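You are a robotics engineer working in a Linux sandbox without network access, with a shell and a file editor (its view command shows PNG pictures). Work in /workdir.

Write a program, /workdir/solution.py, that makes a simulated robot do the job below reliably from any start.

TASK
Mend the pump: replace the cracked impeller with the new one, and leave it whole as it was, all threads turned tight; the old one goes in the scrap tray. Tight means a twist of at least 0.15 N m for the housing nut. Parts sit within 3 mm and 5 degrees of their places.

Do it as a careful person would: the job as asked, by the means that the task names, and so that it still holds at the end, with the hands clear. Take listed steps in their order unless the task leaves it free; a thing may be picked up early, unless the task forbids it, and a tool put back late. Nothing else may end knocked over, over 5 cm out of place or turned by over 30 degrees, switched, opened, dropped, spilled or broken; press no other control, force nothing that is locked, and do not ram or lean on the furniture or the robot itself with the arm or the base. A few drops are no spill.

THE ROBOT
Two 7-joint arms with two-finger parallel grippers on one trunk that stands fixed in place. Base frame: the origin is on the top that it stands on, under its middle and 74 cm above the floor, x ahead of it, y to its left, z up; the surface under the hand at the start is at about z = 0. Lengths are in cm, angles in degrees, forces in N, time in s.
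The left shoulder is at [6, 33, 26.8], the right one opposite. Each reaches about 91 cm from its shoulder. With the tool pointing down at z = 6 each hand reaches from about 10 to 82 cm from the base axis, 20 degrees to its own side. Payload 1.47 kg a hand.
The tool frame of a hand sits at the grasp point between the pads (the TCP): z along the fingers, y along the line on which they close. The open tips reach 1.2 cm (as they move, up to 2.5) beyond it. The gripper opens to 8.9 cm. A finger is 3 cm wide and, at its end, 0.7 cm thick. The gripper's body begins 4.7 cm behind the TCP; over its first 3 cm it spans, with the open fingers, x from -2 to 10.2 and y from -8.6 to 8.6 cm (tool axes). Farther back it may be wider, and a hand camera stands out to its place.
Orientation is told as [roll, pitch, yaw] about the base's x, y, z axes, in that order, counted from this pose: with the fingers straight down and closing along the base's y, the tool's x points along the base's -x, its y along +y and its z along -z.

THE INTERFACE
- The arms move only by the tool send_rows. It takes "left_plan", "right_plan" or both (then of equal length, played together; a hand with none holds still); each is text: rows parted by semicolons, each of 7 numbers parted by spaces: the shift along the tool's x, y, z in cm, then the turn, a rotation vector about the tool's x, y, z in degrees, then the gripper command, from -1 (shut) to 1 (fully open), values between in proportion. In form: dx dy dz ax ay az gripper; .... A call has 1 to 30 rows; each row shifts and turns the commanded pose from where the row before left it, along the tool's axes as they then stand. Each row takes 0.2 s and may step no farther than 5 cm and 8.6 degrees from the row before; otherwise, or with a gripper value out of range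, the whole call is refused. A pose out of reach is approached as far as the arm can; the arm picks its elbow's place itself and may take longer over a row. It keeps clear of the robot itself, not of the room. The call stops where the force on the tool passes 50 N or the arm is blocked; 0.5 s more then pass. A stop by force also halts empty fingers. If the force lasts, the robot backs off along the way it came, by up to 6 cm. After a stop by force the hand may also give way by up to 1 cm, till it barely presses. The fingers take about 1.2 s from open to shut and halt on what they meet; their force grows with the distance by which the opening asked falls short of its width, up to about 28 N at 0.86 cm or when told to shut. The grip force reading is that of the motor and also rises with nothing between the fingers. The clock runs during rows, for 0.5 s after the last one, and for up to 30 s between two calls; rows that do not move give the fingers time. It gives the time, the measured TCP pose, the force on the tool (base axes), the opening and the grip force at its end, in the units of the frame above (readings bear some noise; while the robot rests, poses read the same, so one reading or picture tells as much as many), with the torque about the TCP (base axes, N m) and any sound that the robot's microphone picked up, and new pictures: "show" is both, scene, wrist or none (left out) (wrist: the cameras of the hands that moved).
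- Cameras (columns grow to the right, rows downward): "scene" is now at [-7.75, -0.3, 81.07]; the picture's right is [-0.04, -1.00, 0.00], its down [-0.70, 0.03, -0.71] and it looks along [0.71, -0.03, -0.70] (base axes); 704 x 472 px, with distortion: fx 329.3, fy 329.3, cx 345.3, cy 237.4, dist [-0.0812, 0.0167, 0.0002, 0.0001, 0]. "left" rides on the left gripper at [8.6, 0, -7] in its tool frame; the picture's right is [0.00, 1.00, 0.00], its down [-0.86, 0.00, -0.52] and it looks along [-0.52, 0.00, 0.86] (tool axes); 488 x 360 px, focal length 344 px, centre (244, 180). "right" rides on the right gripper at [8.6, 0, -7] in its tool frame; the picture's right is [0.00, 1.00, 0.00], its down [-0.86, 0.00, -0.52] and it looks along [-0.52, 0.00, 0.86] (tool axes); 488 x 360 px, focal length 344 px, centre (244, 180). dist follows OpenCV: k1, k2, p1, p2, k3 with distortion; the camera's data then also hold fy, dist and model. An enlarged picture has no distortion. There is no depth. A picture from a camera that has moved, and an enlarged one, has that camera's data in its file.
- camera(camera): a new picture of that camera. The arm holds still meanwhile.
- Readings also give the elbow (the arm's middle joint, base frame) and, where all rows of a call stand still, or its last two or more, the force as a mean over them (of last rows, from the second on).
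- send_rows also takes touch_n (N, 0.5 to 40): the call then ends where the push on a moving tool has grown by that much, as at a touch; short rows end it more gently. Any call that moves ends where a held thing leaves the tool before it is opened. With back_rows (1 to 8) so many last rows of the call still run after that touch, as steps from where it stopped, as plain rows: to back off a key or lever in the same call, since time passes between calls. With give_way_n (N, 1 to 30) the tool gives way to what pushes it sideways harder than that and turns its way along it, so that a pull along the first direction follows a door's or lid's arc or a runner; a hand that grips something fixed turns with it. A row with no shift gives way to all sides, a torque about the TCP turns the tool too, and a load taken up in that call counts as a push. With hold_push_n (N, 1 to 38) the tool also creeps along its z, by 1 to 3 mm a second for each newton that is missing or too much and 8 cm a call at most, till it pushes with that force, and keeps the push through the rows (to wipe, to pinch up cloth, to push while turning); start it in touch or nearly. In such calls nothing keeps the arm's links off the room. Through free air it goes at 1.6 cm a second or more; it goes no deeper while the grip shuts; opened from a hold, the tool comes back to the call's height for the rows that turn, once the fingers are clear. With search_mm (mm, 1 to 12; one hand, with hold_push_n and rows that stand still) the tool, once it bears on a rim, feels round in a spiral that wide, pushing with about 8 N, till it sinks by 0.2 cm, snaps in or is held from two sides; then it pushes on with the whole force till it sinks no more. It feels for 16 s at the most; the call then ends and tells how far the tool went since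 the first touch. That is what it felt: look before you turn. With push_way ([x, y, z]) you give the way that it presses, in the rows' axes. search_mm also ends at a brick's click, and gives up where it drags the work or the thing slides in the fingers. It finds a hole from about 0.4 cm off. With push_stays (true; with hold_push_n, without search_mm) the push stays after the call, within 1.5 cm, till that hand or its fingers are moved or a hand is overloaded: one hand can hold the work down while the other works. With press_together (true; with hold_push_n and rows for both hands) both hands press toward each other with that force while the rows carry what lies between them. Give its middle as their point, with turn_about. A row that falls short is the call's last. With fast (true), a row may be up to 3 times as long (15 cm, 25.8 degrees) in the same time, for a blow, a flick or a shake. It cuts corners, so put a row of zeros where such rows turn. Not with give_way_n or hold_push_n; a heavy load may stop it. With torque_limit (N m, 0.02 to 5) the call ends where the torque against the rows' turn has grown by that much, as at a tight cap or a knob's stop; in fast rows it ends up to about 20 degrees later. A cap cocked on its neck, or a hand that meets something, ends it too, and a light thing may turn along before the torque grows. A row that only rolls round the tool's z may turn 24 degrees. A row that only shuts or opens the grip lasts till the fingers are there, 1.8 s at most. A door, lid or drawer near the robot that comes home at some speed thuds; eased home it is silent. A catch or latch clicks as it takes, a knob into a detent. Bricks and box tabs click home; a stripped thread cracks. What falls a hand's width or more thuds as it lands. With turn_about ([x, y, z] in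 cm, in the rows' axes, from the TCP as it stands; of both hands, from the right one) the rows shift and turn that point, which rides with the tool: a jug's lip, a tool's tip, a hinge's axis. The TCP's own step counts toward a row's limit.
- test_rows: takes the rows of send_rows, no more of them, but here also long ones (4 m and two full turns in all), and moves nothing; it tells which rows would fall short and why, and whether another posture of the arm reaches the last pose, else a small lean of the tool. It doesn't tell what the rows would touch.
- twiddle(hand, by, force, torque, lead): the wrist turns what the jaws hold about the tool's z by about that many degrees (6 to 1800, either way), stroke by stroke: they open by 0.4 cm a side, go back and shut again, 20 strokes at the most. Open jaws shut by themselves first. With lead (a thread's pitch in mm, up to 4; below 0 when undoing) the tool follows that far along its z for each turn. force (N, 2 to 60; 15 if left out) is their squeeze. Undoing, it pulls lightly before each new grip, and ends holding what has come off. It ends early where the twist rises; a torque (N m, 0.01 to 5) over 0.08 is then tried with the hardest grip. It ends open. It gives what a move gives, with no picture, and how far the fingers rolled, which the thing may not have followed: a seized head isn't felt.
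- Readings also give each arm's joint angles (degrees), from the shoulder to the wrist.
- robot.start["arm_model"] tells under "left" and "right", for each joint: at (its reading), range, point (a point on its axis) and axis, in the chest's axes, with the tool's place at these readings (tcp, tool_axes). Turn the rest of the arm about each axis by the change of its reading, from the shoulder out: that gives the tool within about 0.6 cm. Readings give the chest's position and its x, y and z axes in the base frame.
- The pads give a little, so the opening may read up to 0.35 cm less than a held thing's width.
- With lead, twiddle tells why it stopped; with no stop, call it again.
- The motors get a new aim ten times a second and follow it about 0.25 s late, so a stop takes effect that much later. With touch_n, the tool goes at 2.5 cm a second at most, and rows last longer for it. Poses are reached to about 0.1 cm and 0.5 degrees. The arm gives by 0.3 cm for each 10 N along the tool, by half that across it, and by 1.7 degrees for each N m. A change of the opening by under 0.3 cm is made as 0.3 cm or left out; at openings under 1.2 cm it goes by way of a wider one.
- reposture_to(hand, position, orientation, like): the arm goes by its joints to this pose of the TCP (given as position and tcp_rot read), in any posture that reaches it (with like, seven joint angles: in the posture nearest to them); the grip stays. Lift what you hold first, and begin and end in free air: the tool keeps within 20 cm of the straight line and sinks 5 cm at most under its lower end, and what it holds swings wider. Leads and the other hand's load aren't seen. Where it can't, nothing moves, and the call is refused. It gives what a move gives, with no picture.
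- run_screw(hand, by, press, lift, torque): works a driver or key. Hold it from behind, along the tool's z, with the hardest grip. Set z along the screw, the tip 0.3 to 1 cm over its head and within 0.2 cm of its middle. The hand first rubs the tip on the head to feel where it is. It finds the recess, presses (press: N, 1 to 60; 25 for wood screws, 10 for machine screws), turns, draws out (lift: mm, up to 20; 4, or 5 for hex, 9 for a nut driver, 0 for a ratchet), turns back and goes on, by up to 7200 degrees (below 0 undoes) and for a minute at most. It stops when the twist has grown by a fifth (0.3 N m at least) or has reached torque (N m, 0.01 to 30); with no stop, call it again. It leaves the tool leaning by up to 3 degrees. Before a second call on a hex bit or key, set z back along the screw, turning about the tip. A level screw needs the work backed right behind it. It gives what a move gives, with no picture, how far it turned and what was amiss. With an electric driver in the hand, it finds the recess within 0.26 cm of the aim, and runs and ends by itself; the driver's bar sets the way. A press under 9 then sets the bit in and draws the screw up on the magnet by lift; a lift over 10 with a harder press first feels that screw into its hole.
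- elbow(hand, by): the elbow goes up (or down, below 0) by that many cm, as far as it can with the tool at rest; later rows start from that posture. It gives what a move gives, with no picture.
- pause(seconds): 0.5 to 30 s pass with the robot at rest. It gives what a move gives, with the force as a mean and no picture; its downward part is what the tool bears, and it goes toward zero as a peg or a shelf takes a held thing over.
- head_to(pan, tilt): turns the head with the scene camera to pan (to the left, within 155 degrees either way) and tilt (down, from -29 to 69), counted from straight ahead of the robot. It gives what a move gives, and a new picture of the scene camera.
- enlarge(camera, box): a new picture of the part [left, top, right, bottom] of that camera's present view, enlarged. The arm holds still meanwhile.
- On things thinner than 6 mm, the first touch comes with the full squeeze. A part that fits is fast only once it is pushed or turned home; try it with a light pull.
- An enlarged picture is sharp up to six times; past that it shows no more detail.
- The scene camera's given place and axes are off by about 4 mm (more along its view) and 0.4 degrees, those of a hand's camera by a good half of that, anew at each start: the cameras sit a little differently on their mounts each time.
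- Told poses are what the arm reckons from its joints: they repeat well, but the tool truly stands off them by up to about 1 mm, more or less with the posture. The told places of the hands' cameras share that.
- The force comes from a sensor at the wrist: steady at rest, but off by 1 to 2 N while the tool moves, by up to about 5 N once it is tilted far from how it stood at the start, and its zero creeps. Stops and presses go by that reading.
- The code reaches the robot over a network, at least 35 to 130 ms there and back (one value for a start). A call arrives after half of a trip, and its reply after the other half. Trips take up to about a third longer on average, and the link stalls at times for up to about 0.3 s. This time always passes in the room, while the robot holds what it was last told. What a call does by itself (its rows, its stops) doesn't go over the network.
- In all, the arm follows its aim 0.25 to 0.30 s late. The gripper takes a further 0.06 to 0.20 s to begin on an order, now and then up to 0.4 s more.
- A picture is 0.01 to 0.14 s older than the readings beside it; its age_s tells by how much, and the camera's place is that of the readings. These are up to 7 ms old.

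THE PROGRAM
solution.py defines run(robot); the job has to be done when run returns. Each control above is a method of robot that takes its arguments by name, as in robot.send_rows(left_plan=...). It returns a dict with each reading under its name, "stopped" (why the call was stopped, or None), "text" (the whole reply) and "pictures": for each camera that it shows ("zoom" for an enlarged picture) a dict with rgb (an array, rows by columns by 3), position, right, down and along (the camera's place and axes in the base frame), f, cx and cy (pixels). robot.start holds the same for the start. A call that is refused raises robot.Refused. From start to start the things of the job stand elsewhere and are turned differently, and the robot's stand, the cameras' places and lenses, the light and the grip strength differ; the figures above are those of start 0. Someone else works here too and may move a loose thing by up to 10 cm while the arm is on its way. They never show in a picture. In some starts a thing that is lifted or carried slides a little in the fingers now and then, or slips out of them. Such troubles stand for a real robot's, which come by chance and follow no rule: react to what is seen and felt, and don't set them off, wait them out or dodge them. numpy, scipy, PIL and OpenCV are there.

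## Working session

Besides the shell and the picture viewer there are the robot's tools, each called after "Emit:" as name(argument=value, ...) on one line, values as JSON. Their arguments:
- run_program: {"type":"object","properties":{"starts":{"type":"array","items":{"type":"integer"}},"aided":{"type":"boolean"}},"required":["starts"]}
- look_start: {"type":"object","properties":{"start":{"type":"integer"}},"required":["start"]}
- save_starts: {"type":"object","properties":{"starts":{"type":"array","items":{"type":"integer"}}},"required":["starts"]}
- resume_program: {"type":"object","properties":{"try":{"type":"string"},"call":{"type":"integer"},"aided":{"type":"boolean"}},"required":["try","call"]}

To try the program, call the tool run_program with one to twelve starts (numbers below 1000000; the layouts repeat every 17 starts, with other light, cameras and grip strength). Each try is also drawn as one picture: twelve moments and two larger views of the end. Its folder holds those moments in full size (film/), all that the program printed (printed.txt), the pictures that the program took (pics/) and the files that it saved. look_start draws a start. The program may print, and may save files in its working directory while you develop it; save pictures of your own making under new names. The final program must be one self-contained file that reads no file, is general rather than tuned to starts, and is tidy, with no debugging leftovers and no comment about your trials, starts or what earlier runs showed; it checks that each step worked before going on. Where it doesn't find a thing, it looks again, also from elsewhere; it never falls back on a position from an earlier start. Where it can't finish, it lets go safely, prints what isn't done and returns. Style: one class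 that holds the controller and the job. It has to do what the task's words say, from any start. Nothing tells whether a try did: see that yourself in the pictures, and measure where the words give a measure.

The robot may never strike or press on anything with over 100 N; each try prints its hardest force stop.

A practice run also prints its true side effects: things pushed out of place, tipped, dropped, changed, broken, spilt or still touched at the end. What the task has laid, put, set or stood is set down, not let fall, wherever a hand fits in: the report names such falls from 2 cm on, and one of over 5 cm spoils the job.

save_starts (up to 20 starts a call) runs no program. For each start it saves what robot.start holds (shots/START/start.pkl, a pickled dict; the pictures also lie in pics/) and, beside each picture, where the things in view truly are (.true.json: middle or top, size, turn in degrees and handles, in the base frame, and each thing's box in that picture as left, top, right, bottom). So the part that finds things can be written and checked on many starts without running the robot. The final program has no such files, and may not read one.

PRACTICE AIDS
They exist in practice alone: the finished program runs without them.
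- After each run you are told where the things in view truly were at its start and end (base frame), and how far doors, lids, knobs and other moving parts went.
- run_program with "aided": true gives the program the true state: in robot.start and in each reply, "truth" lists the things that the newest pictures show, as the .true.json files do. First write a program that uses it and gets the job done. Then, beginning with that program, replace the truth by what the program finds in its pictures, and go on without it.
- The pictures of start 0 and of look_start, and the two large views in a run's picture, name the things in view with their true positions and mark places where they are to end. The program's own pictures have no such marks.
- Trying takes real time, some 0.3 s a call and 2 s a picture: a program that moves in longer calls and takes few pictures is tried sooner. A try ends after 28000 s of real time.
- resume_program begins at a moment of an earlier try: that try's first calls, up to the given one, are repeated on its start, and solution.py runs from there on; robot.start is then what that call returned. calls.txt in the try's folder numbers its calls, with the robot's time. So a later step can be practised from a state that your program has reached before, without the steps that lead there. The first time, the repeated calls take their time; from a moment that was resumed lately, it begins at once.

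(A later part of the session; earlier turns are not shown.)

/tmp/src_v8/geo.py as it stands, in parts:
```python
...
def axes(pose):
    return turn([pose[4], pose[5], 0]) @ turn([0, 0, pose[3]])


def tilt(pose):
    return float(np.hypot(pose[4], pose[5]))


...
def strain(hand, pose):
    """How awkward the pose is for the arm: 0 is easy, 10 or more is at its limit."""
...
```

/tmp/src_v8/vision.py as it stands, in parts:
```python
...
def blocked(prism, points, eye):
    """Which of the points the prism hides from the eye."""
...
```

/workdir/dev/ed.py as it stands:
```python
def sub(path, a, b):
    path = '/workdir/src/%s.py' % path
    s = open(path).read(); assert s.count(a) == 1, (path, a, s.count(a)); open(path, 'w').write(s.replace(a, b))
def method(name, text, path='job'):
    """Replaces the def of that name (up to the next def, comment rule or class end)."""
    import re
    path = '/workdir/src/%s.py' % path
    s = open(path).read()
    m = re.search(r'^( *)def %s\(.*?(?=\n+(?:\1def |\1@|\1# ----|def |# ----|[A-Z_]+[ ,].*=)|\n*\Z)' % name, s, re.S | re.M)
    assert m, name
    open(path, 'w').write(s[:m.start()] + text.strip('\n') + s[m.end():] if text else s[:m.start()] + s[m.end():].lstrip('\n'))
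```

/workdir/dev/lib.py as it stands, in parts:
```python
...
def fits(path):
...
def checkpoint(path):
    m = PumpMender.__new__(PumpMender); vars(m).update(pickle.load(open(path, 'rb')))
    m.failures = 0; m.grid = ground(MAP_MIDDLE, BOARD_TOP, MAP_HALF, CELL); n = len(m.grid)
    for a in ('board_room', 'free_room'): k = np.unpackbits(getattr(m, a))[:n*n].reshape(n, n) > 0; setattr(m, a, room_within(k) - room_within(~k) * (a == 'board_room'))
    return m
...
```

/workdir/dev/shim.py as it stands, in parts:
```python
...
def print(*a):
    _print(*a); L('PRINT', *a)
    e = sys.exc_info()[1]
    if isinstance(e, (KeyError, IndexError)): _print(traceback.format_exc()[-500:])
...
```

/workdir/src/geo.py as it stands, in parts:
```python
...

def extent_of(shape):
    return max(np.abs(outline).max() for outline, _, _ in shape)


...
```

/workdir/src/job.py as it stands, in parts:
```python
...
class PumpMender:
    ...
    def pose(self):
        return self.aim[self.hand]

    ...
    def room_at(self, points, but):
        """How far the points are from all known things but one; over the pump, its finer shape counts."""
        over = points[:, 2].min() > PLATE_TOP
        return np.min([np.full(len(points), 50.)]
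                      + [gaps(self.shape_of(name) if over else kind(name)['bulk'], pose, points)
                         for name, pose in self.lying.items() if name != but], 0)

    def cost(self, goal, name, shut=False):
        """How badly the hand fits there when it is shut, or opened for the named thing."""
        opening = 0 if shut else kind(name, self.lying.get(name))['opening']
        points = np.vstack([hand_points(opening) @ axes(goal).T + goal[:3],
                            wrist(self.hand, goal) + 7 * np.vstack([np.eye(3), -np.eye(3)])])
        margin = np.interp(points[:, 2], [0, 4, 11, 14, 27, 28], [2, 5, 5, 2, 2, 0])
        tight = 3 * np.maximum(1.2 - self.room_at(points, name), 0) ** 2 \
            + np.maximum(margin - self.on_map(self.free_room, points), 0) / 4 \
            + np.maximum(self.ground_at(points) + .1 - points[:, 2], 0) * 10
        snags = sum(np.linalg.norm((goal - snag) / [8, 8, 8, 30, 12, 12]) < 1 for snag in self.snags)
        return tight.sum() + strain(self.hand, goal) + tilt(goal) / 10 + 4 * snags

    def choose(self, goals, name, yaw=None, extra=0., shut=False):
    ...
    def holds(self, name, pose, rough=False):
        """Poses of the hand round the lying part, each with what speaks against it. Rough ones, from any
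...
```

Emit:
run_program(starts=[138,139,140,141,142,143,144,145,146,147,148,149], aided=true)

```text
start 138: the program ran to its end; ended at 428 s after 274 calls; force stops 0; side effects: none; picture: runs/048_start138/film.png
truly, at the start (base frame, cm): impeller middle [7.3, 13.4, 1.1], turned 111.0 degrees; pump housing middle [27.2, 0.0, 9.9], turned -90.0 degrees; housing nut middle [30.6, 0.0, 11.5], turned -90.0 degrees; housing nut middle [23.7, 4.0, 11.5], turned -90.0 degrees; housing nut middle [23.7, -4.0, 11.5], turned -90.0 degrees; scrap tray top [34.0, 21.5, 1.3], turned -90.0 degrees; water pump body middle [26.0, 0.0, 6.4], turned -90.0 degrees; striped t-shirt middle [56.8, -13.0, 3.9], its own corners (two of the hem, then the upper outer ends) [[64.9, -13.5, 0.6], [57.3, -15.3, 0.5], [55.2, -3.2, 0.5], [62.9, -20.3, 0.7]], the middle of its top edge [47.8, -7.7, 0.5], 17% lying open; water pump kit board middle [28.0, 0.0, 0.5], turned -90.0 degrees; white washing basket middle [57.7, -12.0, 4.5], turned -90.0 degrees; scrap tray middle [34.0, 21.5, 2.3], turned -90.0 degrees; water pump leaflet middle [56.7, 26.2, 13.3], turned -89.0 degrees
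truly, at the end (base frame, cm): impeller middle [7.3, 13.4, 1.1], turned 111.0 degrees; pump housing middle [27.2, 0.0, 9.9], turned -90.0 degrees; housing nut middle [38.0, -0.9, 1.9], turned 0.0 degrees; housing nut middle [37.9, 7.0, 1.9], turned 11.0 degrees; housing nut middle [35.9, -16.0, 2.0], turned 177.0 degrees; scrap tray top [34.0, 21.5, 1.3], turned -90.0 degrees; water pump kit board middle [28.0, 0.0, 0.5], turned -90.0 degrees; water pump body middle [26.0, 0.0, 6.4], turned -90.0 degrees; striped t-shirt middle [56.8, -13.0, 3.9], its own corners (two of the hem, then the upper outer ends) [[64.9, -13.5, 0.6], [57.3, -15.3, 0.5], [55.2, -3.2, 0.5], [62.9, -20.3, 0.7]], the middle of its top edge [47.8, -7.7, 0.5], 17% lying open; white washing basket middle [57.7, -12.0, 4.5], turned -90.0 degrees; scrap tray middle [34.0, 21.5, 2.3], turned -90.0 degrees; water pump leaflet middle [56.7, 26.2, 13.3], turned -89.0 degrees
To take off the third nut: the third nut slipped out of the fingers.
end 427.6

start 139: the program ran to its end; ended at 612 s after 384 calls; force stops 0; side effects: none; picture: runs/048_start139/film.png
truly, at the start (base frame, cm): impeller middle [18.7, -7.6, 2.0], turned 93.0 degrees; pump housing middle [27.2, -20.0, 9.9], turned -90.0 degrees; housing nut middle [30.6, -20.0, 11.5], turned -90.0 degrees; housing nut middle [23.7, -16.0, 11.5], turned -90.0 degrees; housing nut middle [23.7, -24.0, 11.5], turned -90.0 degrees; scrap tray top [30.8, -2.4, 1.3], turned 5.0 degrees; scrap tray middle [30.8, -2.4, 2.3], turned 5.0 degrees; water pump leaflet middle [55.2, 7.9, 13.3], turned -91.0 degrees; water pump body middle [26.0, -20.0, 6.4], turned -90.0 degrees; water pump kit board middle [28.0, -20.0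, 0.5], turned -90.0 degrees; striped t-shirt middle [56.8, -33.0, 3.9], its own corners (two of the hem, then the upper outer ends) [[64.9, -33.5, 0.6], [57.3, -35.3, 0.5], [55.2, -23.2, 0.5], [62.9, -40.3, 0.7]], the middle of its top edge [47.8, -27.7, 0.5], 17% lying open; white washing basket middle [57.7, -32.0, 4.5], turned -90.0 degrees
truly, at the end (base frame, cm): pump housing middle [27.1, -20.0, 9.9], turned -90.0 degrees; housing nut middle [38.2, -19.0, 2.0], turned 0.0 degrees; housing nut middle [18.4, 7.8, 2.0], turned -34.0 degrees; scrap tray top [30.8, -2.4, 1.3], turned 5.0 degrees; scrap tray middle [30.8, -2.4, 2.3], turned 5.0 degrees; water pump body middle [26.0, -20.0, 6.4], turned -90.0 degrees; water pump kit board middle [28.0, -20.0, 0.5], turned -90.0 degrees; water pump leaflet middle [55.2, 7.9, 13.3], turned -91.0 degrees
To take off the first nut: the first nut slipped out of the fingers.
To take off the second nut: the second nut slipped out of the fingers.
To take off the third nut: the third nut slipped out of the fingers.
end 611.9

start 140: the program ran to its end; ended at 421 s after 255 calls; force stops 0; side effects: none; picture: runs/048_start140/film.png
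truly, at the start (base frame, cm): impeller middle [75.5, 13.1, 1.7], turned -140.0 degrees; pump housing middle [60.0, -2.2, 9.9], turned -180.0 degrees; housing nut middle [60.0, -5.6, 11.5], turned -180.0 degrees; housing nut middle [64.0, 1.3, 11.5], turned -180.0 degrees; housing nut middle [56.0, 1.3, 11.5], turned -180.0 degrees; scrap tray top [81.5, -9.0, 1.3], turned 180.0 degrees; striped t-shirt middle [47.0, -31.8, 3.9], its own corners (two of the hem, then the upper outer ends) [[46.5, -39.9, 0.6], [44.7, -32.3, 0.5], [56.8, -30.2, 0.5], [39.7, -37.9, 0.7]], the middle of its top edge [52.3, -22.8, 0.5], 17% lying open; white washing basket middle [48.0, -32.7, 4.5], turned 180.0 degrees; water pump body middle [60.0, -1.0, 6.4], turned 180.0 degrees; water pump kit board middle [60.0, -3.0, 0.5], turned 180.0 degrees
truly, at the end (base frame, cm): impeller middle [75.5, 13.1, 1.7], turned -140.0 degrees; pump housing middle [59.9, -2.2, 9.9], turned 180.0 degrees; housing nut middle [60.0, -13.0, 1.9], turned -33.0 degrees; housing nut middle [46.0, -1.0, 1.9], turned -3.0 degrees; housing nut middle [46.9, -9.5, 2.0], turned -115.0 degrees; scrap tray top [81.5, -9.0, 1.3], turned -180.0 degrees; water pump body middle [59.9, -1.0, 6.4], turned 180.0 degrees; water pump kit board middle [60.0, -3.0, 0.5], turned -180.0 degrees; striped t-shirt middle [47.0, -31.8, 3.9], its own corners (two of the hem, then the upper outer ends) [[46.5, -39.9, 0.6], [44.7, -32.3, 0.5], [56.8, -30.2, 0.5], [39.7, -37.9, 0.7]], the middle of its top edge [52.3, -22.8, 0.5], 17% lying open; white washing basket middle [48.0, -32.7, 4.5], turned 180.0 degrees; scrap tray middle [81.5, -9.0, 2.3], turned -180.0 degrees
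To take off the third nut: the third nut slipped out of the fingers.
end 420.5

start 141: the program ran to its end; ended at 583 s after 382 calls; force stops 0; side effects: none; picture: runs/048_start141/film.png
truly, at the start (base frame, cm): impeller middle [15.3, 15.0, 1.1], turned 175.0 degrees; pump housing middle [32.2, 0.0, 9.9], turned -90.0 degrees; housing nut middle [35.6, 0.0, 11.5], turned -90.0 degrees; housing nut middle [28.7, 4.0, 11.5], turned -90.0 degrees; housing nut middle [28.7, -4.0, 11.5], turned -90.0 degrees; scrap tray top [39.0, 21.5, 1.3], turned -90.0 degrees; scrap tray middle [39.0, 21.5, 2.3], turned -90.0 degrees; water pump leaflet middle [60.8, 32.1, 13.3], turned -89.0 degrees; water pump body middle [31.0, 0.0, 6.4], turned -90.0 degrees; water pump kit board middle [33.0, 0.0, 0.5], turned -90.0 degrees; striped t-shirt middle [61.8, -13.0, 3.9], its own corners (two of the hem, then the upper outer ends) [[69.9, -13.4, 0.6], [62.3, -15.3, 0.5], [60.2, -3.2, 0.5], [67.9, -20.3, 0.7]], the middle of its top edge [52.8, -7.7, 0.5], 17% lying open; white washing basket middle [62.7, -12.0, 4.5], turned -90.0 degrees
truly, at the end (base frame, cm): impeller middle [15.3, 15.0, 1.1], turned 175.0 degrees; pump housing middle [32.2, -0.1, 9.9], turned -89.0 degrees; housing nut middle [29.9, -15.2, 1.9], turned -66.0 degrees; scrap tray top [39.0, 21.5, 1.3], turned -90.0 degrees; water pump body middle [31.1, -0.2, 6.4], turned -89.0 degrees; water pump kit board middle [33.0, 0.0, 0.5], turned -90.0 degrees; striped t-shirt middle [62.5, -13.0, 3.9], its own corners (two of the hem, then the upper outer ends) [[70.6, -13.3, 0.6], [63.0, -15.2, 0.5], [60.6, -3.2, 0.5], [68.7, -20.2, 0.7]], the middle of its top edge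 [53.3, -7.9, 0.5], 17% lying open; white washing basket middle [63.3, -11.9, 4.5], turned -89.0 degrees; scrap tray middle [39.0, 21.5, 2.3], turned -90.0 degrees
To take off the first nut: the first nut slipped out of the fingers.
To take off the second nut: the second nut slipped out of the fingers.
To take off the third nut: the third nut slipped out of the fingers.
end 583.4

start 142: the program ran to its end; ended at 536 s after 325 calls; force stops 0; side effects: none; picture: runs/048_start142/film.png
truly, at the start (base frame, cm): impeller middle [11.8, -10.9, 1.7], turned -125.0 degrees; pump housing middle [27.2, -20.0, 9.9], turned -90.0 degrees; housing nut middle [30.6, -20.0, 11.5], turned -90.0 degrees; housing nut middle [23.7, -16.0, 11.5], turned -90.0 degrees; housing nut middle [23.7, -24.0, 11.5], turned -90.0 degrees; scrap tray top [25.7, -1.8, 1.3], turned 62.0 degrees; water pump leaflet middle [57.1, 6.2, 13.3], turned -89.0 degrees; scrap tray middle [25.7, -1.8, 2.3], turned 62.0 degrees; striped t-shirt middle [56.8, -33.0, 3.9], its own corners (two of the hem, then the upper outer ends) [[64.9, -33.5, 0.6], [57.3, -35.3, 0.5], [55.2, -23.2, 0.5], [62.9, -40.3, 0.7]], the middle of its top edge [47.8, -27.7, 0.5], 17% lying open; white washing basket middle [57.7, -32.0, 4.5], turned -90.0 degrees; water pump body middle [26.0, -20.0, 6.4], turned -90.0 degrees; water pump kit board middle [28.0, -20.0, 0.5], turned -90.0 degrees
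truly, at the end (base frame, cm): impeller middle [11.8, -10.9, 1.7], turned -125.0 degrees; pump housing middle [27.2, -20.0, 9.9], turned -90.0 degrees; housing nut middle [38.0, -21.1, 1.9], turned -127.0 degrees; housing nut middle [38.1, -13.3, 2.0], turned -3.0 degrees; housing nut middle [37.9, -5.0, 1.9], turned 99.0 degrees; scrap tray top [25.7, -1.8, 1.3], turned 62.0 degrees; scrap tray middle [25.7, -1.8, 2.3], turned 62.0 degrees; water pump leaflet middle [57.1, 6.2, 13.3], turned -89.0 degrees; water pump kit board middle [28.0, -20.0, 0.5], turned -90.0 degrees; water pump body middle [26.0, -20.0, 6.4], turned -90.0 degrees; white washing basket middle [57.7, -32.0, 4.5], turned -90.0 degrees; striped t-shirt middle [56.8, -33.0, 3.9], its own corners (two of the hem, then the upper outer ends) [[64.9, -33.5, 0.6], [57.3, -35.3, 0.5], [55.2, -23.2, 0.5], [62.9, -40.3, 0.7]], the middle of its top edge [47.8, -27.7, 0.5], 17% lying open
To take off the second nut: the second nut slipped out of the fingers.
To take off the second nut: the second nut was missed by the fingers.
To take off the third nut: the third nut slipped out of the fingers.
end 535.5

start 143: the program ran to its end; ended at 549 s after 355 calls; force stops 0; side effects: none; picture: runs/048_start143/film.png
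truly, at the start (base frame, cm): impeller middle [13.6, 6.1, 2.0], turned 27.0 degrees; pump housing middle [27.2, -5.0, 9.9], turned -90.0 degrees; housing nut middle [30.6, -5.0, 11.5], turned -90.0 degrees; housing nut middle [23.7, -1.0, 11.5], turned -90.0 degrees; housing nut middle [23.7, -9.0, 11.5], turned -90.0 degrees; scrap tray top [34.0, 16.5, 1.3], turned -90.0 degrees; water pump leaflet middle [54.8, 21.0, 13.3], turned -90.0 degrees; scrap tray middle [34.0, 16.5, 2.3], turned -90.0 degrees; water pump body middle [26.0, -5.0, 6.4], turned -90.0 degrees; water pump kit board middle [28.0, -5.0, 0.5], turned -90.0 degrees; striped t-shirt middle [56.9, -18.0, 3.9], its own corners (two of the hem, then the upper outer ends) [[64.9, -18.4, 0.6], [57.3, -20.3, 0.5], [55.2, -8.2, 0.5], [62.9, -25.3, 0.7]], the middle of its top edge [47.8, -12.7, 0.5], 17% lying open; white washing basket middle [57.7, -17.0, 4.5], turned -90.0 degrees
truly, at the end (base frame, cm): impeller middle [13.6, 6.1, 2.0], turned 27.0 degrees; pump housing middle [27.1, -5.0, 9.9], turned -90.0 degrees; housing nut middle [32.2, -19.1, 2.0], turned 120.0 degrees; housing nut middle [23.1, 15.2, 2.0], turned -68.0 degrees; housing nut middle [38.0, -12.0, 2.0], turned 178.0 degrees; scrap tray top [34.0, 16.5, 1.3], turned -90.0 degrees; water pump kit board middle [28.0, -5.0, 0.5], turned -90.0 degrees; water pump body middle [26.1, -5.0, 6.4], turned -90.0 degrees; striped t-shirt middle [56.9, -18.0, 3.9], its own corners (two of the hem, then the upper outer ends) [[64.9, -18.4, 0.6], [57.3, -20.3, 0.5], [55.2, -8.2, 0.5], [62.9, -25.3, 0.7]], the middle of its top edge [47.8, -12.7, 0.5], 17% lying open; white washing basket middle [57.7, -17.0, 4.5], turned -90.0 degrees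; scrap tray middle [34.0, 16.5, 2.3], turned -90.0 degrees; water pump leaflet middle [54.8, 21.0, 13.3], turned -90.0 degrees
To take off the first nut: the first nut slipped out of the fingers.
To take off the second nut: the second nut slipped out of the fingers.
To take off the third nut: the third nut slipped out of the fingers.
To take off the third nut: the right hand did not get through.
end 549.3

start 144: the program ran to its end; ended at 513 s after 322 calls; force stops 0; side effects: none; picture: runs/048_start144/film.png
truly, at the start (base frame, cm): impeller middle [69.6, 11.6, 2.0], turned -144.0 degrees; pump housing middle [60.0, -2.2, 9.9], turned -180.0 degrees; housing nut middle [60.0, -5.6, 11.5], turned -180.0 degrees; housing nut middle [64.0, 1.3, 11.5], turned -180.0 degrees; housing nut middle [56.0, 1.3, 11.5], turned -180.0 degrees; scrap tray top [81.5, -9.0, 1.3], turned -180.0 degrees; striped t-shirt middle [47.0, -31.8, 3.9], its own corners (two of the hem, then the upper outer ends) [[46.5, -39.9, 0.6], [44.7, -32.3, 0.5], [56.8, -30.2, 0.5], [39.7, -37.9, 0.7]], the middle of its top edge [52.3, -22.8, 0.5], 17% lying open; white washing basket middle [48.0, -32.7, 4.5], turned 180.0 degrees; water pump body middle [60.0, -1.0, 6.4], turned -180.0 degrees; water pump kit board middle [60.0, -3.0, 0.5], turned -180.0 degrees
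truly, at the end (base frame, cm): impeller middle [69.6, 11.6, 2.0], turned -143.0 degrees; pump housing middle [59.9, -2.2, 9.9], turned -180.0 degrees; housing nut middle [60.1, -12.9, 1.9], turned -106.0 degrees; housing nut middle [46.0, -1.0, 1.9], turned -4.0 degrees; housing nut middle [52.9, -13.3, 2.0], turned 86.0 degrees; scrap tray top [81.5, -9.0, 1.3], turned -180.0 degrees; water pump kit board middle [60.0, -3.0, 0.5], turned -180.0 degrees; water pump body middle [59.9, -1.0, 6.4], turned -180.0 degrees; striped t-shirt middle [47.0, -31.8, 3.9], its own corners (two of the hem, then the upper outer ends) [[46.5, -39.9, 0.6], [44.7, -32.3, 0.5], [56.8, -30.2, 0.5], [39.7, -37.9, 0.7]], the middle of its top edge [52.3, -22.8, 0.5], 17% lying open; white washing basket middle [48.0, -32.7, 4.5], turned 180.0 degrees; scrap tray middle [81.5, -9.0, 2.3], turned -180.0 degrees; water pump leaflet middle [88.2, -30.6, 13.3], turned 179.0 degrees
To take off the first nut: the first nut slipped out of the fingers.
To take off the first nut: the first nut is on its seat.
To take off the third nut: the third nut slipped out of the fingers.
end 512.5

start 145: the program ran to its end; ended at 427 s after 266 calls; force stops 0; side effects: none; picture: runs/048_start145/film.png
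truly, at the start (base frame, cm): impeller middle [26.0, 14.8, 2.0], turned 132.0 degrees; pump housing middle [32.2, -5.0, 9.9], turned -90.0 degrees; housing nut middle [35.6, -5.0, 11.5], turned -90.0 degrees; housing nut middle [28.7, -1.0, 11.5], turned -90.0 degrees; housing nut middle [28.7, -9.0, 11.5], turned -90.0 degrees; scrap tray top [39.0, 16.5, 1.3], turned -90.0 degrees; water pump leaflet middle [60.0, 21.0, 13.3], turned -92.0 degrees; scrap tray middle [39.0, 16.5, 2.3], turned -90.0 degrees; water pump body middle [31.0, -5.0, 6.4], turned -90.0 degrees; water pump kit board middle [33.0, -5.0, 0.5], turned -90.0 degrees; striped t-shirt middle [61.8, -18.0, 3.9], its own corners (two of the hem, then the upper outer ends) [[69.9, -18.5, 0.6], [62.3, -20.3, 0.5], [60.2, -8.2, 0.5], [67.9, -25.3, 0.7]], the middle of its top edge [52.8, -12.7, 0.5], 17% lying open; white washing basket middle [62.7, -17.0, 4.5], turned -90.0 degrees
truly, at the end (base frame, cm): impeller middle [26.0, 14.8, 2.0], turned 132.0 degrees; pump housing middle [32.2, -5.0, 9.9], turned -90.0 degrees; housing nut middle [32.1, -18.3, 2.0], turned -90.0 degrees; housing nut middle [44.0, -5.1, 1.9], turned -123.0 degrees; housing nut middle [44.0, -13.1, 1.9], turned 89.0 degrees; scrap tray top [39.0, 16.5, 1.3], turned -90.0 degrees; water pump kit board middle [33.0, -5.0, 0.5], turned -90.0 degrees; water pump body middle [31.0, -5.0, 6.4], turned -90.0 degrees; striped t-shirt middle [61.8, -18.0, 3.9], its own corners (two of the hem, then the upper outer ends) [[69.9, -18.5, 0.6], [62.3, -20.3, 0.5], [60.2, -8.2, 0.5], [67.9, -25.3, 0.7]], the middle of its top edge [52.8, -12.7, 0.5], 17% lying open; white washing basket middle [62.7, -17.0, 4.5], turned -90.0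 degrees; scrap tray middle [39.0, 16.5, 2.3], turned -90.0 degrees; water pump leaflet middle [60.0, 21.0, 13.3], turned -92.0 degrees
To take off the first nut: the first nut slipped out of the fingers.
end 426.7

start 146: the program ran to its end; ended at 674 s after 448 calls; force stops 0; side effects: none; picture: runs/048_start146/film.png
truly, at the start (base frame, cm): impeller middle [16.1, -3.9, 1.6], turned 147.0 degrees; pump housing middle [32.2, -15.0, 9.9], turned -90.0 degrees; housing nut middle [35.6, -15.0, 11.5], turned -90.0 degrees; housing nut middle [28.7, -11.0, 11.5], turned -90.0 degrees; housing nut middle [28.7, -19.0, 11.5], turned -90.0 degrees; scrap tray top [35.4, 3.2, 1.3], turned -86.0 degrees; water pump leaflet middle [60.2, 15.3, 13.3], turned -91.0 degrees; water pump body middle [31.0, -15.0, 6.4], turned -90.0 degrees; scrap tray middle [35.4, 3.2, 2.3], turned -86.0 degrees; water pump kit board middle [33.0, -15.0, 0.5], turned -90.0 degrees; striped t-shirt middle [61.9, -28.0, 3.9], its own corners (two of the hem, then the upper outer ends) [[69.9, -28.4, 0.6], [62.3, -30.3, 0.5], [60.2, -18.2, 0.5], [67.9, -35.3, 0.7]], the middle of its top edge [52.8, -22.7, 0.5], 17% lying open; white washing basket middle [62.7, -27.0, 4.5], turned -90.0 degrees
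truly, at the end (base frame, cm): impeller middle [16.1, -3.9, 1.6], turned 147.0 degrees; pump housing middle [32.2, -15.0, 9.9], turned -90.0 degrees; housing nut middle [30.0, -29.0, 1.9], turned 26.0 degrees; housing nut middle [34.4, -6.0, 2.0], turned 4.0 degrees; housing nut middle [28.7, -19.0, 11.5], turned -90.0 degrees; scrap tray top [37.3, 1.7, 1.3], turned -86.0 degrees; scrap tray middle [37.3, 1.7, 2.3], turned -86.0 degrees; water pump body middle [31.0, -15.0, 6.4], turned -90.0 degrees; water pump kit board middle [33.0, -15.0, 0.5], turned -90.0 degrees; water pump leaflet middle [60.2, 15.3, 13.3], turned -91.0 degrees; striped t-shirt middle [61.9, -28.0, 3.9], its own corners (two of the hem, then the upper outer ends) [[69.9, -28.4, 0.6], [62.3, -30.3, 0.5], [60.2, -18.2, 0.5], [67.9, -35.3, 0.7]], the middle of its top edge [52.8, -22.7, 0.5], 17% lying open; white washing basket middle [62.7, -27.0, 4.5], turned -90.0 degrees
To take off the second nut: the second nut slipped out of the fingers.
To take off the second nut: the second nut was missed by the fingers.
To take off the second nut: the second nut was missed by the fingers.
To take off the second nut: the second nut was missed by the fingers.
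To take off the second nut: the second nut was missed by the fingers.
To take off the second nut: the second nut was missed by the fingers.
To take off the second nut: the second nut is not where it was seen.
To take off the second nut: the second nut was missed by the fingers.
To take off the second nut: the second nut is not where it was seen.
To take off the second nut: the second nut was missed by the fingers.
To take off the second nut: the second nut was missed by the fingers.
To take off the second nut: the second nut was missed by the fingers.
GAVE UP 2
end 673.5

start 147: the program ran to its end; ended at 450 s after 282 calls; force stops 0; side effects: none; picture: runs/048_start147/film.png
truly, at the start (base frame, cm): impeller middle [69.4, 13.9, 1.6], turned 109.0 degrees; pump housing middle [60.0, -2.2, 9.9], turned -180.0 degrees; housing nut middle [60.0, -5.6, 11.5], turned -180.0 degrees; housing nut middle [64.0, 1.3, 11.5], turned -180.0 degrees; housing nut middle [56.0, 1.3, 11.5], turned -180.0 degrees; scrap tray top [81.5, -9.0, 1.3], turned 180.0 degrees; striped t-shirt middle [47.0, -31.8, 3.9], its own corners (two of the hem, then the upper outer ends) [[46.5, -39.9, 0.6], [44.7, -32.3, 0.5], [56.8, -30.2, 0.5], [39.7, -37.9, 0.7]], the middle of its top edge [52.3, -22.8, 0.5], 17% lying open; white washing basket middle [48.0, -32.7, 4.5], turned 180.0 degrees; water pump body middle [60.0, -1.0, 6.4], turned 180.0 degrees; water pump kit board middle [60.0, -3.0, 0.5], turned 180.0 degrees
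truly, at the end (base frame, cm): impeller middle [69.5, 14.0, 1.6], turned 110.0 degrees; pump housing middle [60.1, -2.1, 9.9], turned -180.0 degrees; housing nut middle [60.0, -13.0, 1.9], turned -34.0 degrees; housing nut middle [45.8, -0.9, 1.9], turned -80.0 degrees; housing nut middle [68.0, -13.0, 1.9], turned 46.0 degrees; scrap tray top [81.5, -9.0, 1.3], turned -180.0 degrees; water pump kit board middle [60.0, -3.0, 0.5], turned -180.0 degrees; scrap tray middle [81.5, -9.0, 2.3], turned -180.0 degrees; water pump body middle [60.1, -0.9, 6.4], turned -180.0 degrees; water pump leaflet middle [88.0, -31.6, 13.3], turned -178.0 degrees; striped t-shirt middle [47.0, -31.8, 3.9], its own corners (two of the hem, then the upper outer ends) [[46.5, -39.9, 0.6], [44.7, -32.3, 0.5], [56.8, -30.2, 0.5], [39.7, -37.9, 0.7]], the middle of its top edge [52.3, -22.8, 0.5], 17% lying open; white washing basket middle [48.0, -32.7, 4.5], turned 180.0 degrees
To take off the second nut: the second nut slipped out of the fingers.
To take off the third nut: the third nut slipped out of the fingers.
end 449.6

start 148: the program ran to its end; ended at 595 s after 384 calls; force stops 0; side effects: none; picture: runs/048_start148/film.png
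truly, at the start (base frame, cm): impeller middle [26.6, 11.8, 2.0], turned -128.0 degrees; pump housing middle [32.2, -5.0, 9.9], turned -90.0 degrees; housing nut middle [35.6, -5.0, 11.5], turned -90.0 degrees; housing nut middle [28.7, -1.0, 11.5], turned -90.0 degrees; housing nut middle [28.7, -9.0, 11.5], turned -90.0 degrees; scrap tray top [39.0, 16.5, 1.3], turned -90.0 degrees; scrap tray middle [39.0, 16.5, 2.3], turned -90.0 degrees; water pump leaflet middle [60.9, 22.0, 13.3], turned -92.0 degrees; water pump body middle [31.0, -5.0, 6.4], turned -90.0 degrees; water pump kit board middle [33.0, -5.0, 0.5], turned -90.0 degrees; striped t-shirt middle [61.8, -18.0, 3.9], its own corners (two of the hem, then the upper outer ends) [[69.9, -18.5, 0.6], [62.3, -20.3, 0.5], [60.2, -8.2, 0.5], [67.9, -25.3, 0.7]], the middle of its top edge [52.8, -12.7, 0.5], 17% lying open; white washing basket middle [62.7, -17.0, 4.5], turned -90.0 degrees
truly, at the end (base frame, cm): impeller middle [26.7, 11.8, 2.0], turned -128.0 degrees; pump housing middle [32.3, -5.0, 9.9], turned -90.0 degrees; housing nut middle [33.6, -19.2, 2.0], turned -150.0 degrees; housing nut middle [44.1, -11.2, 1.9], turned -67.0 degrees; housing nut middle [42.0, -19.0, 1.9], turned 37.0 degrees; scrap tray top [39.1, 16.5, 1.3], turned -90.0 degrees; water pump kit board middle [33.1, -5.0, 0.5], turned -90.0 degrees; water pump body middle [31.2, -5.0, 6.4], turned -90.0 degrees; striped t-shirt middle [62.5, -18.4, 3.9], its own corners (two of the hem, then the upper outer ends) [[70.5, -19.0, 0.6], [62.9, -20.7, 0.5], [60.9, -8.6, 0.5], [68.5, -25.8, 0.7]], the middle of its top edge [53.5, -13.1, 0.5], 17% lying open; white washing basket middle [63.4, -17.5, 4.5], turned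 -91.0 degrees; scrap tray middle [39.1, 16.5, 2.3], turned -90.0 degrees; water pump leaflet middle [60.9, 22.0, 13.3], turned -92.0 degrees
To take off the first nut: the first nut slipped out of the fingers.
To take off the first nut: the first nut was missed by the fingers.
To take off the first nut: the right hand did not get through.
To take off the first nut: the right hand did not get through.
To take off the second nut: the second nut slipped out of the fingers.
To take off the second nut: the second nut slipped out of the fingers.
end 594.5

start 149: the program ran to its end; ended at 670 s after 439 calls; force stops 0; side effects: none; picture: runs/048_start149/film.png
truly, at the start (base frame, cm): impeller middle [12.7, 6.5, 1.1], turned -49.0 degrees; pump housing middle [32.2, -10.0, 9.9], turned -90.0 degrees; housing nut middle [35.6, -10.0, 11.5], turned -90.0 degrees; housing nut middle [28.7, -6.0, 11.5], turned -90.0 degrees; housing nut middle [28.7, -14.0, 11.5], turned -90.0 degrees; scrap tray top [39.0, 11.5, 1.3], turned -90.0 degrees; scrap tray middle [39.0, 11.5, 2.3], turned -90.0 degrees; water pump leaflet middle [59.6, 23.7, 13.3], turned -90.0 degrees; water pump body middle [31.0, -10.0, 6.4], turned -90.0 degrees; water pump kit board middle [33.0, -10.0, 0.5], turned -90.0 degrees; striped t-shirt middle [61.9, -23.0, 3.9], its own corners (two of the hem, then the upper outer ends) [[69.9, -23.4, 0.6], [62.3, -25.3, 0.5], [60.2, -13.2, 0.5], [67.9, -30.3, 0.7]], the middle of its top edge [52.8, -17.7, 0.5], 17% lying open; white washing basket middle [62.7, -22.0, 4.5], turned -90.0 degrees
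truly, at the end (base frame, cm): impeller middle [12.7, 6.5, 1.1], turned -49.0 degrees; pump housing middle [32.2, -10.1, 9.9], turned -90.0 degrees; housing nut middle [44.1, -11.0, 1.9], turned 56.0 degrees; housing nut middle [29.0, 5.6, 2.0], turned 119.0 degrees; housing nut middle [32.2, -25.0, 1.9], turned 26.0 degrees; scrap tray top [39.0, 11.5, 1.3], turned -90.0 degrees; water pump body middle [31.0, -10.1, 6.4], turned -90.0 degrees; water pump kit board middle [33.0, -10.0, 0.5], turned -90.0 degrees; striped t-shirt middle [61.9, -23.0, 3.9], its own corners (two of the hem, then the upper outer ends) [[69.9, -23.4, 0.6], [62.3, -25.3, 0.5], [60.2, -13.2, 0.5], [67.9, -30.3, 0.7]], the middle of its top edge [52.8, -17.7, 0.5], 17% lying open; white washing basket middle [62.7, -22.0, 4.5], turned -90.0 degrees; scrap tray middle [39.0, 11.5, 2.3], turned -90.0 degrees
To take off the second nut: the second nut slipped out of the fingers.
To take off the second nut: the second nut was missed by the fingers.
To take off the second nut: the second nut was missed by the fingers.
To take off the second nut: the second nut was missed by the fingers.
To take off the second nut: the second nut was missed by the fingers.
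To take off the second nut: the second nut was missed by the fingers.
To take off the second nut: the second nut was missed by the fingers.
To take off the second nut: the second nut was missed by the fingers.
end 670.3
```

```bash
cd /workdir && for s in 146 149; do echo == $s; grep -v "^   test" runs/048_start$s/log.txt | sed -n '/== step 2/,/== step 3/p' | awk '/DROP/{f=1} f' | grep -B7 "missed" | grep "match\|PRINT\|TRUTH\|send" | cut -c1-170 | sed "s/{'touch_n': [0-9]*}//; s/Tz .* w / w /; s/j7 [-0-9.]*//" | awk 'NR<=26'; grep -v "^   test" runs/048_start$s/log.txt | sed -n '/== step 2/,/== step 3/p' | awk '/DROP/{f=1} f' | grep "goal.*cost [1-9]\|TRUTH\|match.* r 1 \|match.*tray" | cut -c1-140| head -24; done
```

```text
== 146
   218 send 332.7 l [31.73, 0.97, 6.16] [0.2, 59.9, 112.5] F [-0.8, 0.5, 1.6]  w 4.2    
    match 48 second nut r 1 [ 34.62  -6.06   2.   292.46 -83.17 -34.39] q 1.00 moved [-0.01  0.04  0.  ] 0.1s n 1
   221 send 334.3 l [32.22, -0.19, 5.24] [0.3, 59.9, 112.5] F [-1.9, 0.5, 1.8]  w 4.23    
   222 send 336.1 l [33.06, -2.06, 4.27] [0.0, 59.6, 112.6] F [-1.8, 0.1, 3.7]  w 4.2    ['stopped in row 3 (left hand): TOUCH']
   223 send 336.9 l [33.01, -1.98, 4.31] [0.1, 59.7, 112.4] F [-0.2, -0.6, 3.0]  w 4.2    
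   224 send 337.6 l [32.99, -1.96, 4.29] [0.1, 59.6, 112.4] F [0.1, -0.6, 3.0]  w 4.2    
   225 send 338.6 l [31.82, 0.66, 5.68] [-0.4, 60.2, 112.0] F [-0.4, 0.4, 1.0]  w 4.2    
PRINT To take off the second nut: the second nut was missed by the fingers.
   240 send 364.2 l [32.29, 0.99, 6.16] [0.7, 59.9, 107.4] F [-0.5, 0.3, 0.9]  w 4.23    
    match 51 second nut r 1 [ 34.52  -6.19   2.   286.1  -86.47 -24.96] q 1.00 moved [-0.02  0.06  0.  ] 0.0s n 1
   243 send 365.8 l [32.72, -0.12, 5.3] [-0.2, 60.1, 106.5] F [-0.2, 0.4, 1.2]  w 4.23    
   244 send 367.5 l [33.21, -1.75, 4.34] [-0.3, 59.9, 106.5] F [-0.4, -0.3, 2.2]  w 4.23    ['stopped in row 3 (left hand): TOUCH']
   245 send 368.3 l [33.15, -1.64, 4.36] [-0.3, 59.9, 106.5] F [0.2, 0.4, 2.1]  w 4.23    
   246 send 369.0 l [33.14, -1.64, 4.36] [-0.2, 59.9, 106.5] F [-0.3, 0.0, 1.9]  w 4.23    
   247 send 369.8 l [32.43, 0.7, 5.81] [-0.3, 60.1, 106.5] F [-0.3, 0.3, 1.0]  w 4.23    
PRINT To take off the second nut: the second nut was missed by the fingers.
   266 send 407.8 l [33.65, 1.42, 6.47] [36.4, 54.5, 136.6] F [-0.6, 0.1, 0.6]  w 4.2    
    match 54 second nut r 1 [ 34.52  -6.24   2.   285.23 -86.84 -23.64] q 0.98 moved [0.   0.05 0.  ] 0.0s n 1
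   269 send 409.3 l [33.7, 0.16, 5.77] [36.4, 54.5, 137.1] F [-0.5, -0.1, 0.8]  w 4.2    
   270 send 411.0 l [33.89, -1.51, 4.84] [36.2, 54.2, 137.0] F [-0.6, -0.2, 1.2]  w 4.2    ['stopped in row 3 (left hand): TOUCH']
   271 send 411.8 l [33.89, -1.39, 4.93] [36.3, 54.3, 137.1] F [-0.6, 0.1, 0.7]  w 4.2    
   272 send 412.5 l [33.9, -1.39, 4.92] [36.3, 54.3, 137.1] F [-0.6, 0.1, 0.7]  w 4.2    
   273 send 413.3 l [33.63, 0.99, 6.26] [35.8, 54.7, 136.3] F [-0.4, 0.2, 0.6]  w 4.2    
PRINT To take off the second nut: the second nut was missed by the fingers.
   289 send 441.5 l [31.66, 0.93, 6.41] [-35.9, 54.6, 71.8] F [-0.7, 0.8, 1.1]  w 4.2    
    match 57 second nut r 1 [ 34.45  -6.3    2.   281.24 -88.27 -17.54] q 1.00 moved [-0.07  0.03  0.  ] 0.0s n 1
    TRUTH housing nut [34.2, -5.2, 2.0] t90 y22.0; scrap tray [35.4, 3.3, 2.3] t0 y-86.0
    match 47 tray r 3 [35.41  3.33  0.9   3.86  0.    0.  ] q 0.85 moved [0.53 0.3  0.  ] 0.3s n 1
    goal [ 33.55  -3.46   3.32 112.38 -55.48 -22.85] cost 16.537
    match 48 second nut r 1 [ 34.62  -6.06   2.   292.46 -83.17 -34.39] q 1.00 moved [-0.01  0.04  0.  ] 0.1s n 1
    TRUTH housing nut [34.3, -5.4, 2.0] t90 y16.0; scrap tray [36.4, 2.6, 2.3] t0 y-81.0
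    match 50 tray r 3 [36.37  2.63  0.9   8.76  0.    0.  ] q 0.89 moved [ 0.96 -0.69  0.  ] 0.3s n 1
    goal [ 33.72  -3.52   3.32 106.62 -57.49 -17.16] cost 21.406
    match 51 second nut r 1 [ 34.52  -6.19   2.   286.1  -86.47 -24.96] q 1.00 moved [-0.02  0.06  0.  ] 0.0s n 1
    TRUTH housing nut [34.3, -5.4, 2.0] t90 y14.0
    match 53 tray r 3 [36.37  2.64  0.9   8.72  0.    0.  ] q 0.76 moved [-0.    0.01  0.  ] 0.3s n 1
    goal [ 34.03  -3.46   3.86 117.64 -61.75  -5.24] cost 20.798
    match 54 second nut r 1 [ 34.52  -6.24   2.   285.23 -86.84 -23.64] q 0.98 moved [0.   0.05 0.  ] 0.0s n 1
    TRUTH housing nut [34.3, -5.4, 2.0] t90 y12.0; scrap tray [36.4, 2.6, 2.3] t0 y-82.0
    match 56 tray r 3 [36.39  2.57  0.9   8.5   0.    0.  ] q 0.71 moved [ 0.02 -0.07  0.  ] 0.3s n 1
    goal [ 33.62  -3.61   3.86  90.62 -56.87 -24.62] cost 22.577
    match 57 second nut r 1 [ 34.45  -6.3    2.   281.24 -88.27 -17.54] q 1.00 moved [-0.07  0.03  0.  ] 0.0s n 1
    TRUTH housing nut [34.3, -5.4, 2.0] t90 y11.0; scrap tray [36.6, 2.6, 2.3] t0 y-80.0
    match 59 tray r 3 [36.61  2.62  0.9   9.65  0.    0.  ] q 0.76 moved [0.22 0.05 0.  ] 0.3s n 1
    goal [ 34.07  -3.45   3.86 115.11 -61.93  -2.5 ] cost 24.919
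    match 60 second nut r 1 [ 34.46  -6.31   2.   281.91 -88.06 -18.57] q 1.00 moved [ 0.01 -0.01  0.  ] 0.0s n 1
    TRUTH housing nut [34.3, -5.7, 2.0] t90 y9.0; scrap tray [36.5, 2.4, 2.3] t0 y-81.0
    match 62 tray r 3 [36.58  2.35  0.9   8.66  0.    0.  ] q 0.68 moved [-0.03 -0.27  0.  ] 0.3s n 1
    goal [ 34.09  -4.48   3.82 280.02 -29.54  -5.22] cost 27.499
    match 63 second nut r 1 [ 34.47  -6.65   2.   280.02 -88.63 -15.66] q 0.00 moved [0. 0. 0.] 0.0s n 1
== 149
    match 71 second nut r 1 [ 28.56 -10.17  12.54  90.43 180.     0.  ] q 0.92 moved [0.02 0.06 0.  ] 0.0s n 1
    match 72 second nut r 1 [ 28.56 -10.17  12.54  89.88 180.     0.  ] q 0.93 moved [ 2.67  4.53 11.62] 2.0s n 170
   239 send 356.0 l [31.16, -5.9, 15.01] [0.1, 60.3, 59.0] F [0.1, 0.3, -0.2]  w 4.16    
   240 send 357.6 l [30.61, -6.9, 14.32] [-0.6, 60.2, 58.9] F [0.9, 0.9, 0.2]  w 4.16    ['stopped in row 2 (left hand): TOUCH']
   241 send 358.4 l [30.61, -6.78, 14.46] [-0.5, 60.2, 58.5] F [0.0, 0.1, -0.3]  w 4.16    
   242 send 359.1 l [30.63, -6.78, 14.46] [-0.5, 60.2, 58.5] F [0.1, 0.0, -0.3]  w 4.16    
   243 send 359.9 l [31.45, -5.11, 15.62] [0.7, 59.9, 59.1] F [-0.1, -0.1, -0.6]  w 4.16    
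PRINT To take off the second nut: the second nut was missed by the fingers.
   252 send 375.4 l [30.49, -7.18, 18.26] [-0.2, -30.0, -123.4] F [0.1, 0.1, 0.1]  w 4.19    
    match 75 second nut r 1 [ 28.51 -10.19  12.54  90.27 180.     0.  ] q 0.98 moved [-0.01  0.02  0.  ] 0.0s n 1
   255 send 377.0 l [30.08, -7.75, 16.97] [-0.3, -30.0, -122.9] F [0.3, 0.0, 0.0]  w 4.19    
   256 send 378.8 l [29.52, -8.65, 15.14] [-0.2, -30.0, -122.9] F [0.0, -0.1, 0.4]  w 4.19    ['stopped in row 3 (left hand): TOUCH']
   257 send 379.5 l [29.56, -8.54, 15.23] [-0.3, -30.0, -122.9] F [0.2, -0.1, 0.0]  w 4.19    
   258 send 380.3 l [29.55, -8.56, 15.23] [-0.3, -30.0, -122.9] F [0.2, 0.0, -0.1]  w 4.19    
   259 send 381.1 l [30.32, -7.3, 17.91] [0.1, -29.9, -123.4] F [0.2, 0.1, -0.2]  w 4.19    
PRINT To take off the second nut: the second nut was missed by the fingers.
    match 78 second nut r 1 [ 28.5  -10.24  12.54  97.5  180.     0.  ] q 0.92 moved [-0.    0.01  0.  ] 0.0s n 1
    match 79 second nut r 1 [ 28.51 -10.25  12.54  88.56 180.     0.  ] q 0.90 moved [  7.52 -15.05  11.62] 1.5s n 102
   274 send 409.1 l [29.85, -12.83, 16.97] [0.1, -29.9, 116.8] F [0.0, -0.1, 0.0]  w 4.19    
   275 send 411.0 l [29.24, -11.81, 15.13] [0.1, -29.9, 116.8] F [-0.5, 0.1, 1.2]  w 4.16    ['stopped in row 3 (left hand): TOUCH']
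   276 send 411.8 l [29.38, -11.91, 15.24] [0.1, -29.9, 116.8] F [-0.1, -0.1, 0.1]  w 4.19    
   277 send 412.6 l [29.36, -11.91, 15.26] [0.1, -29.9, 116.8] F [-0.1, 0.0, 0.0]  w 4.19    
   278 send 413.6 l [30.05, -13.31, 17.81] [-0.2, -30.3, 117.0] F [-0.1, 0.0, -0.5]  w 4.19    
PRINT To take off the second nut: the second nut was missed by the fingers.
    match 82 second nut r 1 [ 28.55 -10.24  12.54  98.67 180.     0.  ] q 0.88 moved [0.06 0.   0.  ] 0.0s n 1
    match 83 second nut r 1 [ 28.55 -10.23  12.54  87.61 180.     0.  ] q 0.88 moved [ 13.11 -10.58  11.62] 1.5s n 102
    TRUTH housing nut [28.5, -10.1, 11.6] t180 y-56.0
    goal [14.48 -4.17 31.91 60.   14.62  3.34] cost 4.35
    goal [ 29.34  -8.9   13.02  58.97 -51.41  30.93] cost 11.535
    match 71 second nut r 1 [ 28.56 -10.17  12.54  90.43 180.     0.  ] q 0.92 moved [0.02 0.06 0.  ] 0.0s n 1
    match 72 second nut r 1 [ 28.56 -10.17  12.54  89.88 180.     0.  ] q 0.93 moved [ 2.67  4.53 11.62] 2.0s n 170
    goal [ 29.01  -9.46  13.52 236.88 -25.13  16.39] cost 13.128
    match 75 second nut r 1 [ 28.51 -10.19  12.54  90.27 180.     0.  ] q 0.98 moved [-0.01  0.02  0.  ] 0.0s n 1
    TRUTH housing nut [28.5, -10.2, 11.6] t180 y-57.0
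    goal [ 28.91 -11.05  13.52 116.87  26.76  13.56] cost 13.203
    match 78 second nut r 1 [ 28.5  -10.24  12.54  97.5  180.     0.  ] q 0.92 moved [-0.    0.01  0.  ] 0.0s n 1
    match 79 second nut r 1 [ 28.51 -10.25  12.54  88.56 180.     0.  ] q 0.90 moved [  7.52 -15.05  11.62] 1.5s n 102
    goal [ 29.18 -10.8   13.52 140.91  18.92  23.28] cost 13.769
    match 82 second nut r 1 [ 28.55 -10.24  12.54  98.67 180.     0.  ] q 0.88 moved [0.06 0.   0.  ] 0.0s n 1
    match 83 second nut r 1 [ 28.55 -10.23  12.54  87.61 180.     0.  ] q 0.88 moved [ 13.11 -10.58  11.62] 1.5s n 102
    goal [ 27.69 -10.66  13.52  28.73  14.42 -26.31] cost 14.08
    match 86 second nut r 1 [ 28.5  -10.18  12.54  93.89 180.     0.  ] q 0.99 moved [0.02 0.05 0.  ] 0.0s n 1
    TRUTH housing nut [28.5, -10.1, 11.6] t180 y-57.0
    goal [ 29.4  -10.23  13.52 178.13   0.98  29.98] cost 13.715
    match 89 second nut r 1 [ 28.5  -10.2   12.54  95.69 180.     0.  ] q 0.83 moved [-0.  0.  0.] 0.0s n 1
    match 90 second nut r 1 [ 28.5  -10.19  12.54  87.   180.     0.  ] q 0.79 moved [16.81 -0.53 11.62] 1.5s n 102
    TRUTH housing nut [28.7, -14.1, 11.5] t0 y-88.0
    goal [ 29.35  -8.96  13.02  57.04 -50.34  32.64] cost 15.678
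    match 93 second nut r 1 [ 28.51 -10.19  12.54  91.19 180.     0.  ] q 0.94 moved [0.01 0.08 0.  ] 0.0s n 1
    goal [ 27.12  -9.35  13.52 -33.42 -16.52 -25.04] cost 12.277
```

```bash
cd /workdir && python3 - <<'E'
exec(open('dev/ed.py').read())
sub('geo', '''def extent_of(shape):''', '''def finger_track(width):
    """Points that the finger tips pass as the hand comes in, in the frame of its pose."""
    return np.array(list(product((-1, 1), np.array([-1, 1]) * (width / 2 + .4), np.arange(-2, 3.5, .4))))


def extent_of(shape):''')
sub('job', '''        snags = sum(np.linalg.norm((goal - snag) / [8, 8, 8, 30, 12, 12]) < 1 for snag in self.snags)
        return tight.sum() + strain(self.hand, goal) + tilt(goal) / 10 + 4 * snags
''', '''        blocked = self.room_at(finger_track(opening) @ axes(goal).T + goal[:3], name) < 0
        snags = sum(np.linalg.norm((goal - snag) / [8, 8, 8, 30, 12, 12]) < 1 for snag in self.snags)
        return tight.sum() + min(5 * blocked.sum(), 15) + strain(self.hand, goal) + tilt(goal) / 10 + 4 * snags
''')
E
cat > /tmp/t.py <<'E'
exec(open('dev/lib.py').read())
for r,k,hand in (('048_start146',48,'left'),('048_start149',71,'left'),('041_start133',36,'left'),('041_start130',38,'right')):
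    d=fits('runs/'+r)[k-1]; m = checkpoint('runs/%s/ck02.pkl'%r); m.hand=hand; m.lying=d['lying']; m.fitted=d['fitted']; name=d['name']; pose=m.lying[name]=d['pose']; m.snags=[]
    t=time.time(); H = sorted([(m.cost(h,name), a, h) for h,a in m.holds(name,pose,True)], key=lambda t:t[0]+t[1])
    print(r, pose, len(H), round(time.time()-t,2))
    for c,a,h in H[:6]: print('  ', round(c,1), round(a,1), h, (m.room_at(finger_track(4.2) @ axes(h).T + h[:3], name) < 0).sum())
E
python3 /tmp/t.py
```

```text
048_start146 [ 34.621  -6.056   2.    292.462 -83.172 -34.386] 342 0.5
   12.5 14.0 [ 34.124  -4.854   3.79  270.      0.      0.   ] 0
   23.1 6 [ 34.186  -3.584   3.863 124.087 -60.776 -12.135] 1
   12.4 18.0 [ 34.331  -4.082   3.79  255.      0.      0.   ] 0
   31.3 0 [ 33.532  -3.422   3.319 112.462 -55.448 -22.924] 5
   30.1 2 [ 33.814  -3.305   3.863 124.087 -60.776 -12.135] 2
   29.9 4 [ 33.379  -3.052   3.319 112.462 -55.448 -22.924] 5
048_start149 [ 28.559 -10.171  12.54   90.434 180.      0.   ] 504 2.02
   13.3 0 [ 29.454 -10.178  13.517 179.566   0.227  29.999] 0
   15.3 0 [ 27.78  -10.612  13.517  29.566  14.803 -26.094] 0
   15.7 0 [ 27.794  -8.823  13.019 119.566 -52.187 -29.606] 0
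   15.9 0 [ 29.33  -10.624  13.517 149.566  15.196  25.866] 0
   12.2 4 [ 27.19   -9.367  13.517 -30.434 -15.196 -25.866] 0
   16.3 0 [ 27.664 -10.164  13.517  -0.434  -0.227 -29.999] 0
041_start133 [ 34.896   4.46    2.    435.572  87.162 -22.425] 342 0.44
   7.9 14.0 [ 34.572   3.201   3.79  120.      0.      0.   ] 0
   5.1 18.0 [ 35.265   2.801   3.79  150.      0.      0.   ] 0
   9.5 14.0 [34.572  3.201  3.79   0.     0.     0.   ] 0
   17.7 6 [ 34.812   1.952   3.863 243.946  61.876  -3.522] 0
   21.9 2 [ 34.483   1.623   3.863 243.946  61.876  -3.522] 0
   12.7 12.0 [35.165  3.048  4.09  75.572  4.983 19.369] 0
041_start130 [62.416 -5.059  2.92  90.201  0.     0.   ] 666 1.04
   25.4 4.0 [  62.932   -5.671    6.02  -229.799    0.       0.   ] 0
   28.6 5.0 [  62.65    -5.811    6.026 -229.799    4.438   -8.961] 0
   31.5 6.0 [  62.37    -5.949    6.168 -229.799    8.876  -17.922] 0
   32.1 7.7 [  62.103   -6.081    6.332 -229.799   13.314  -26.884] 1
   21.3 19.0 [  63.381   -6.024    5.816 -225.      14.142   14.142] 0
   36.0 5.0 [  63.384   -5.321    5.926 -209.799   -4.438    8.961] 0
```

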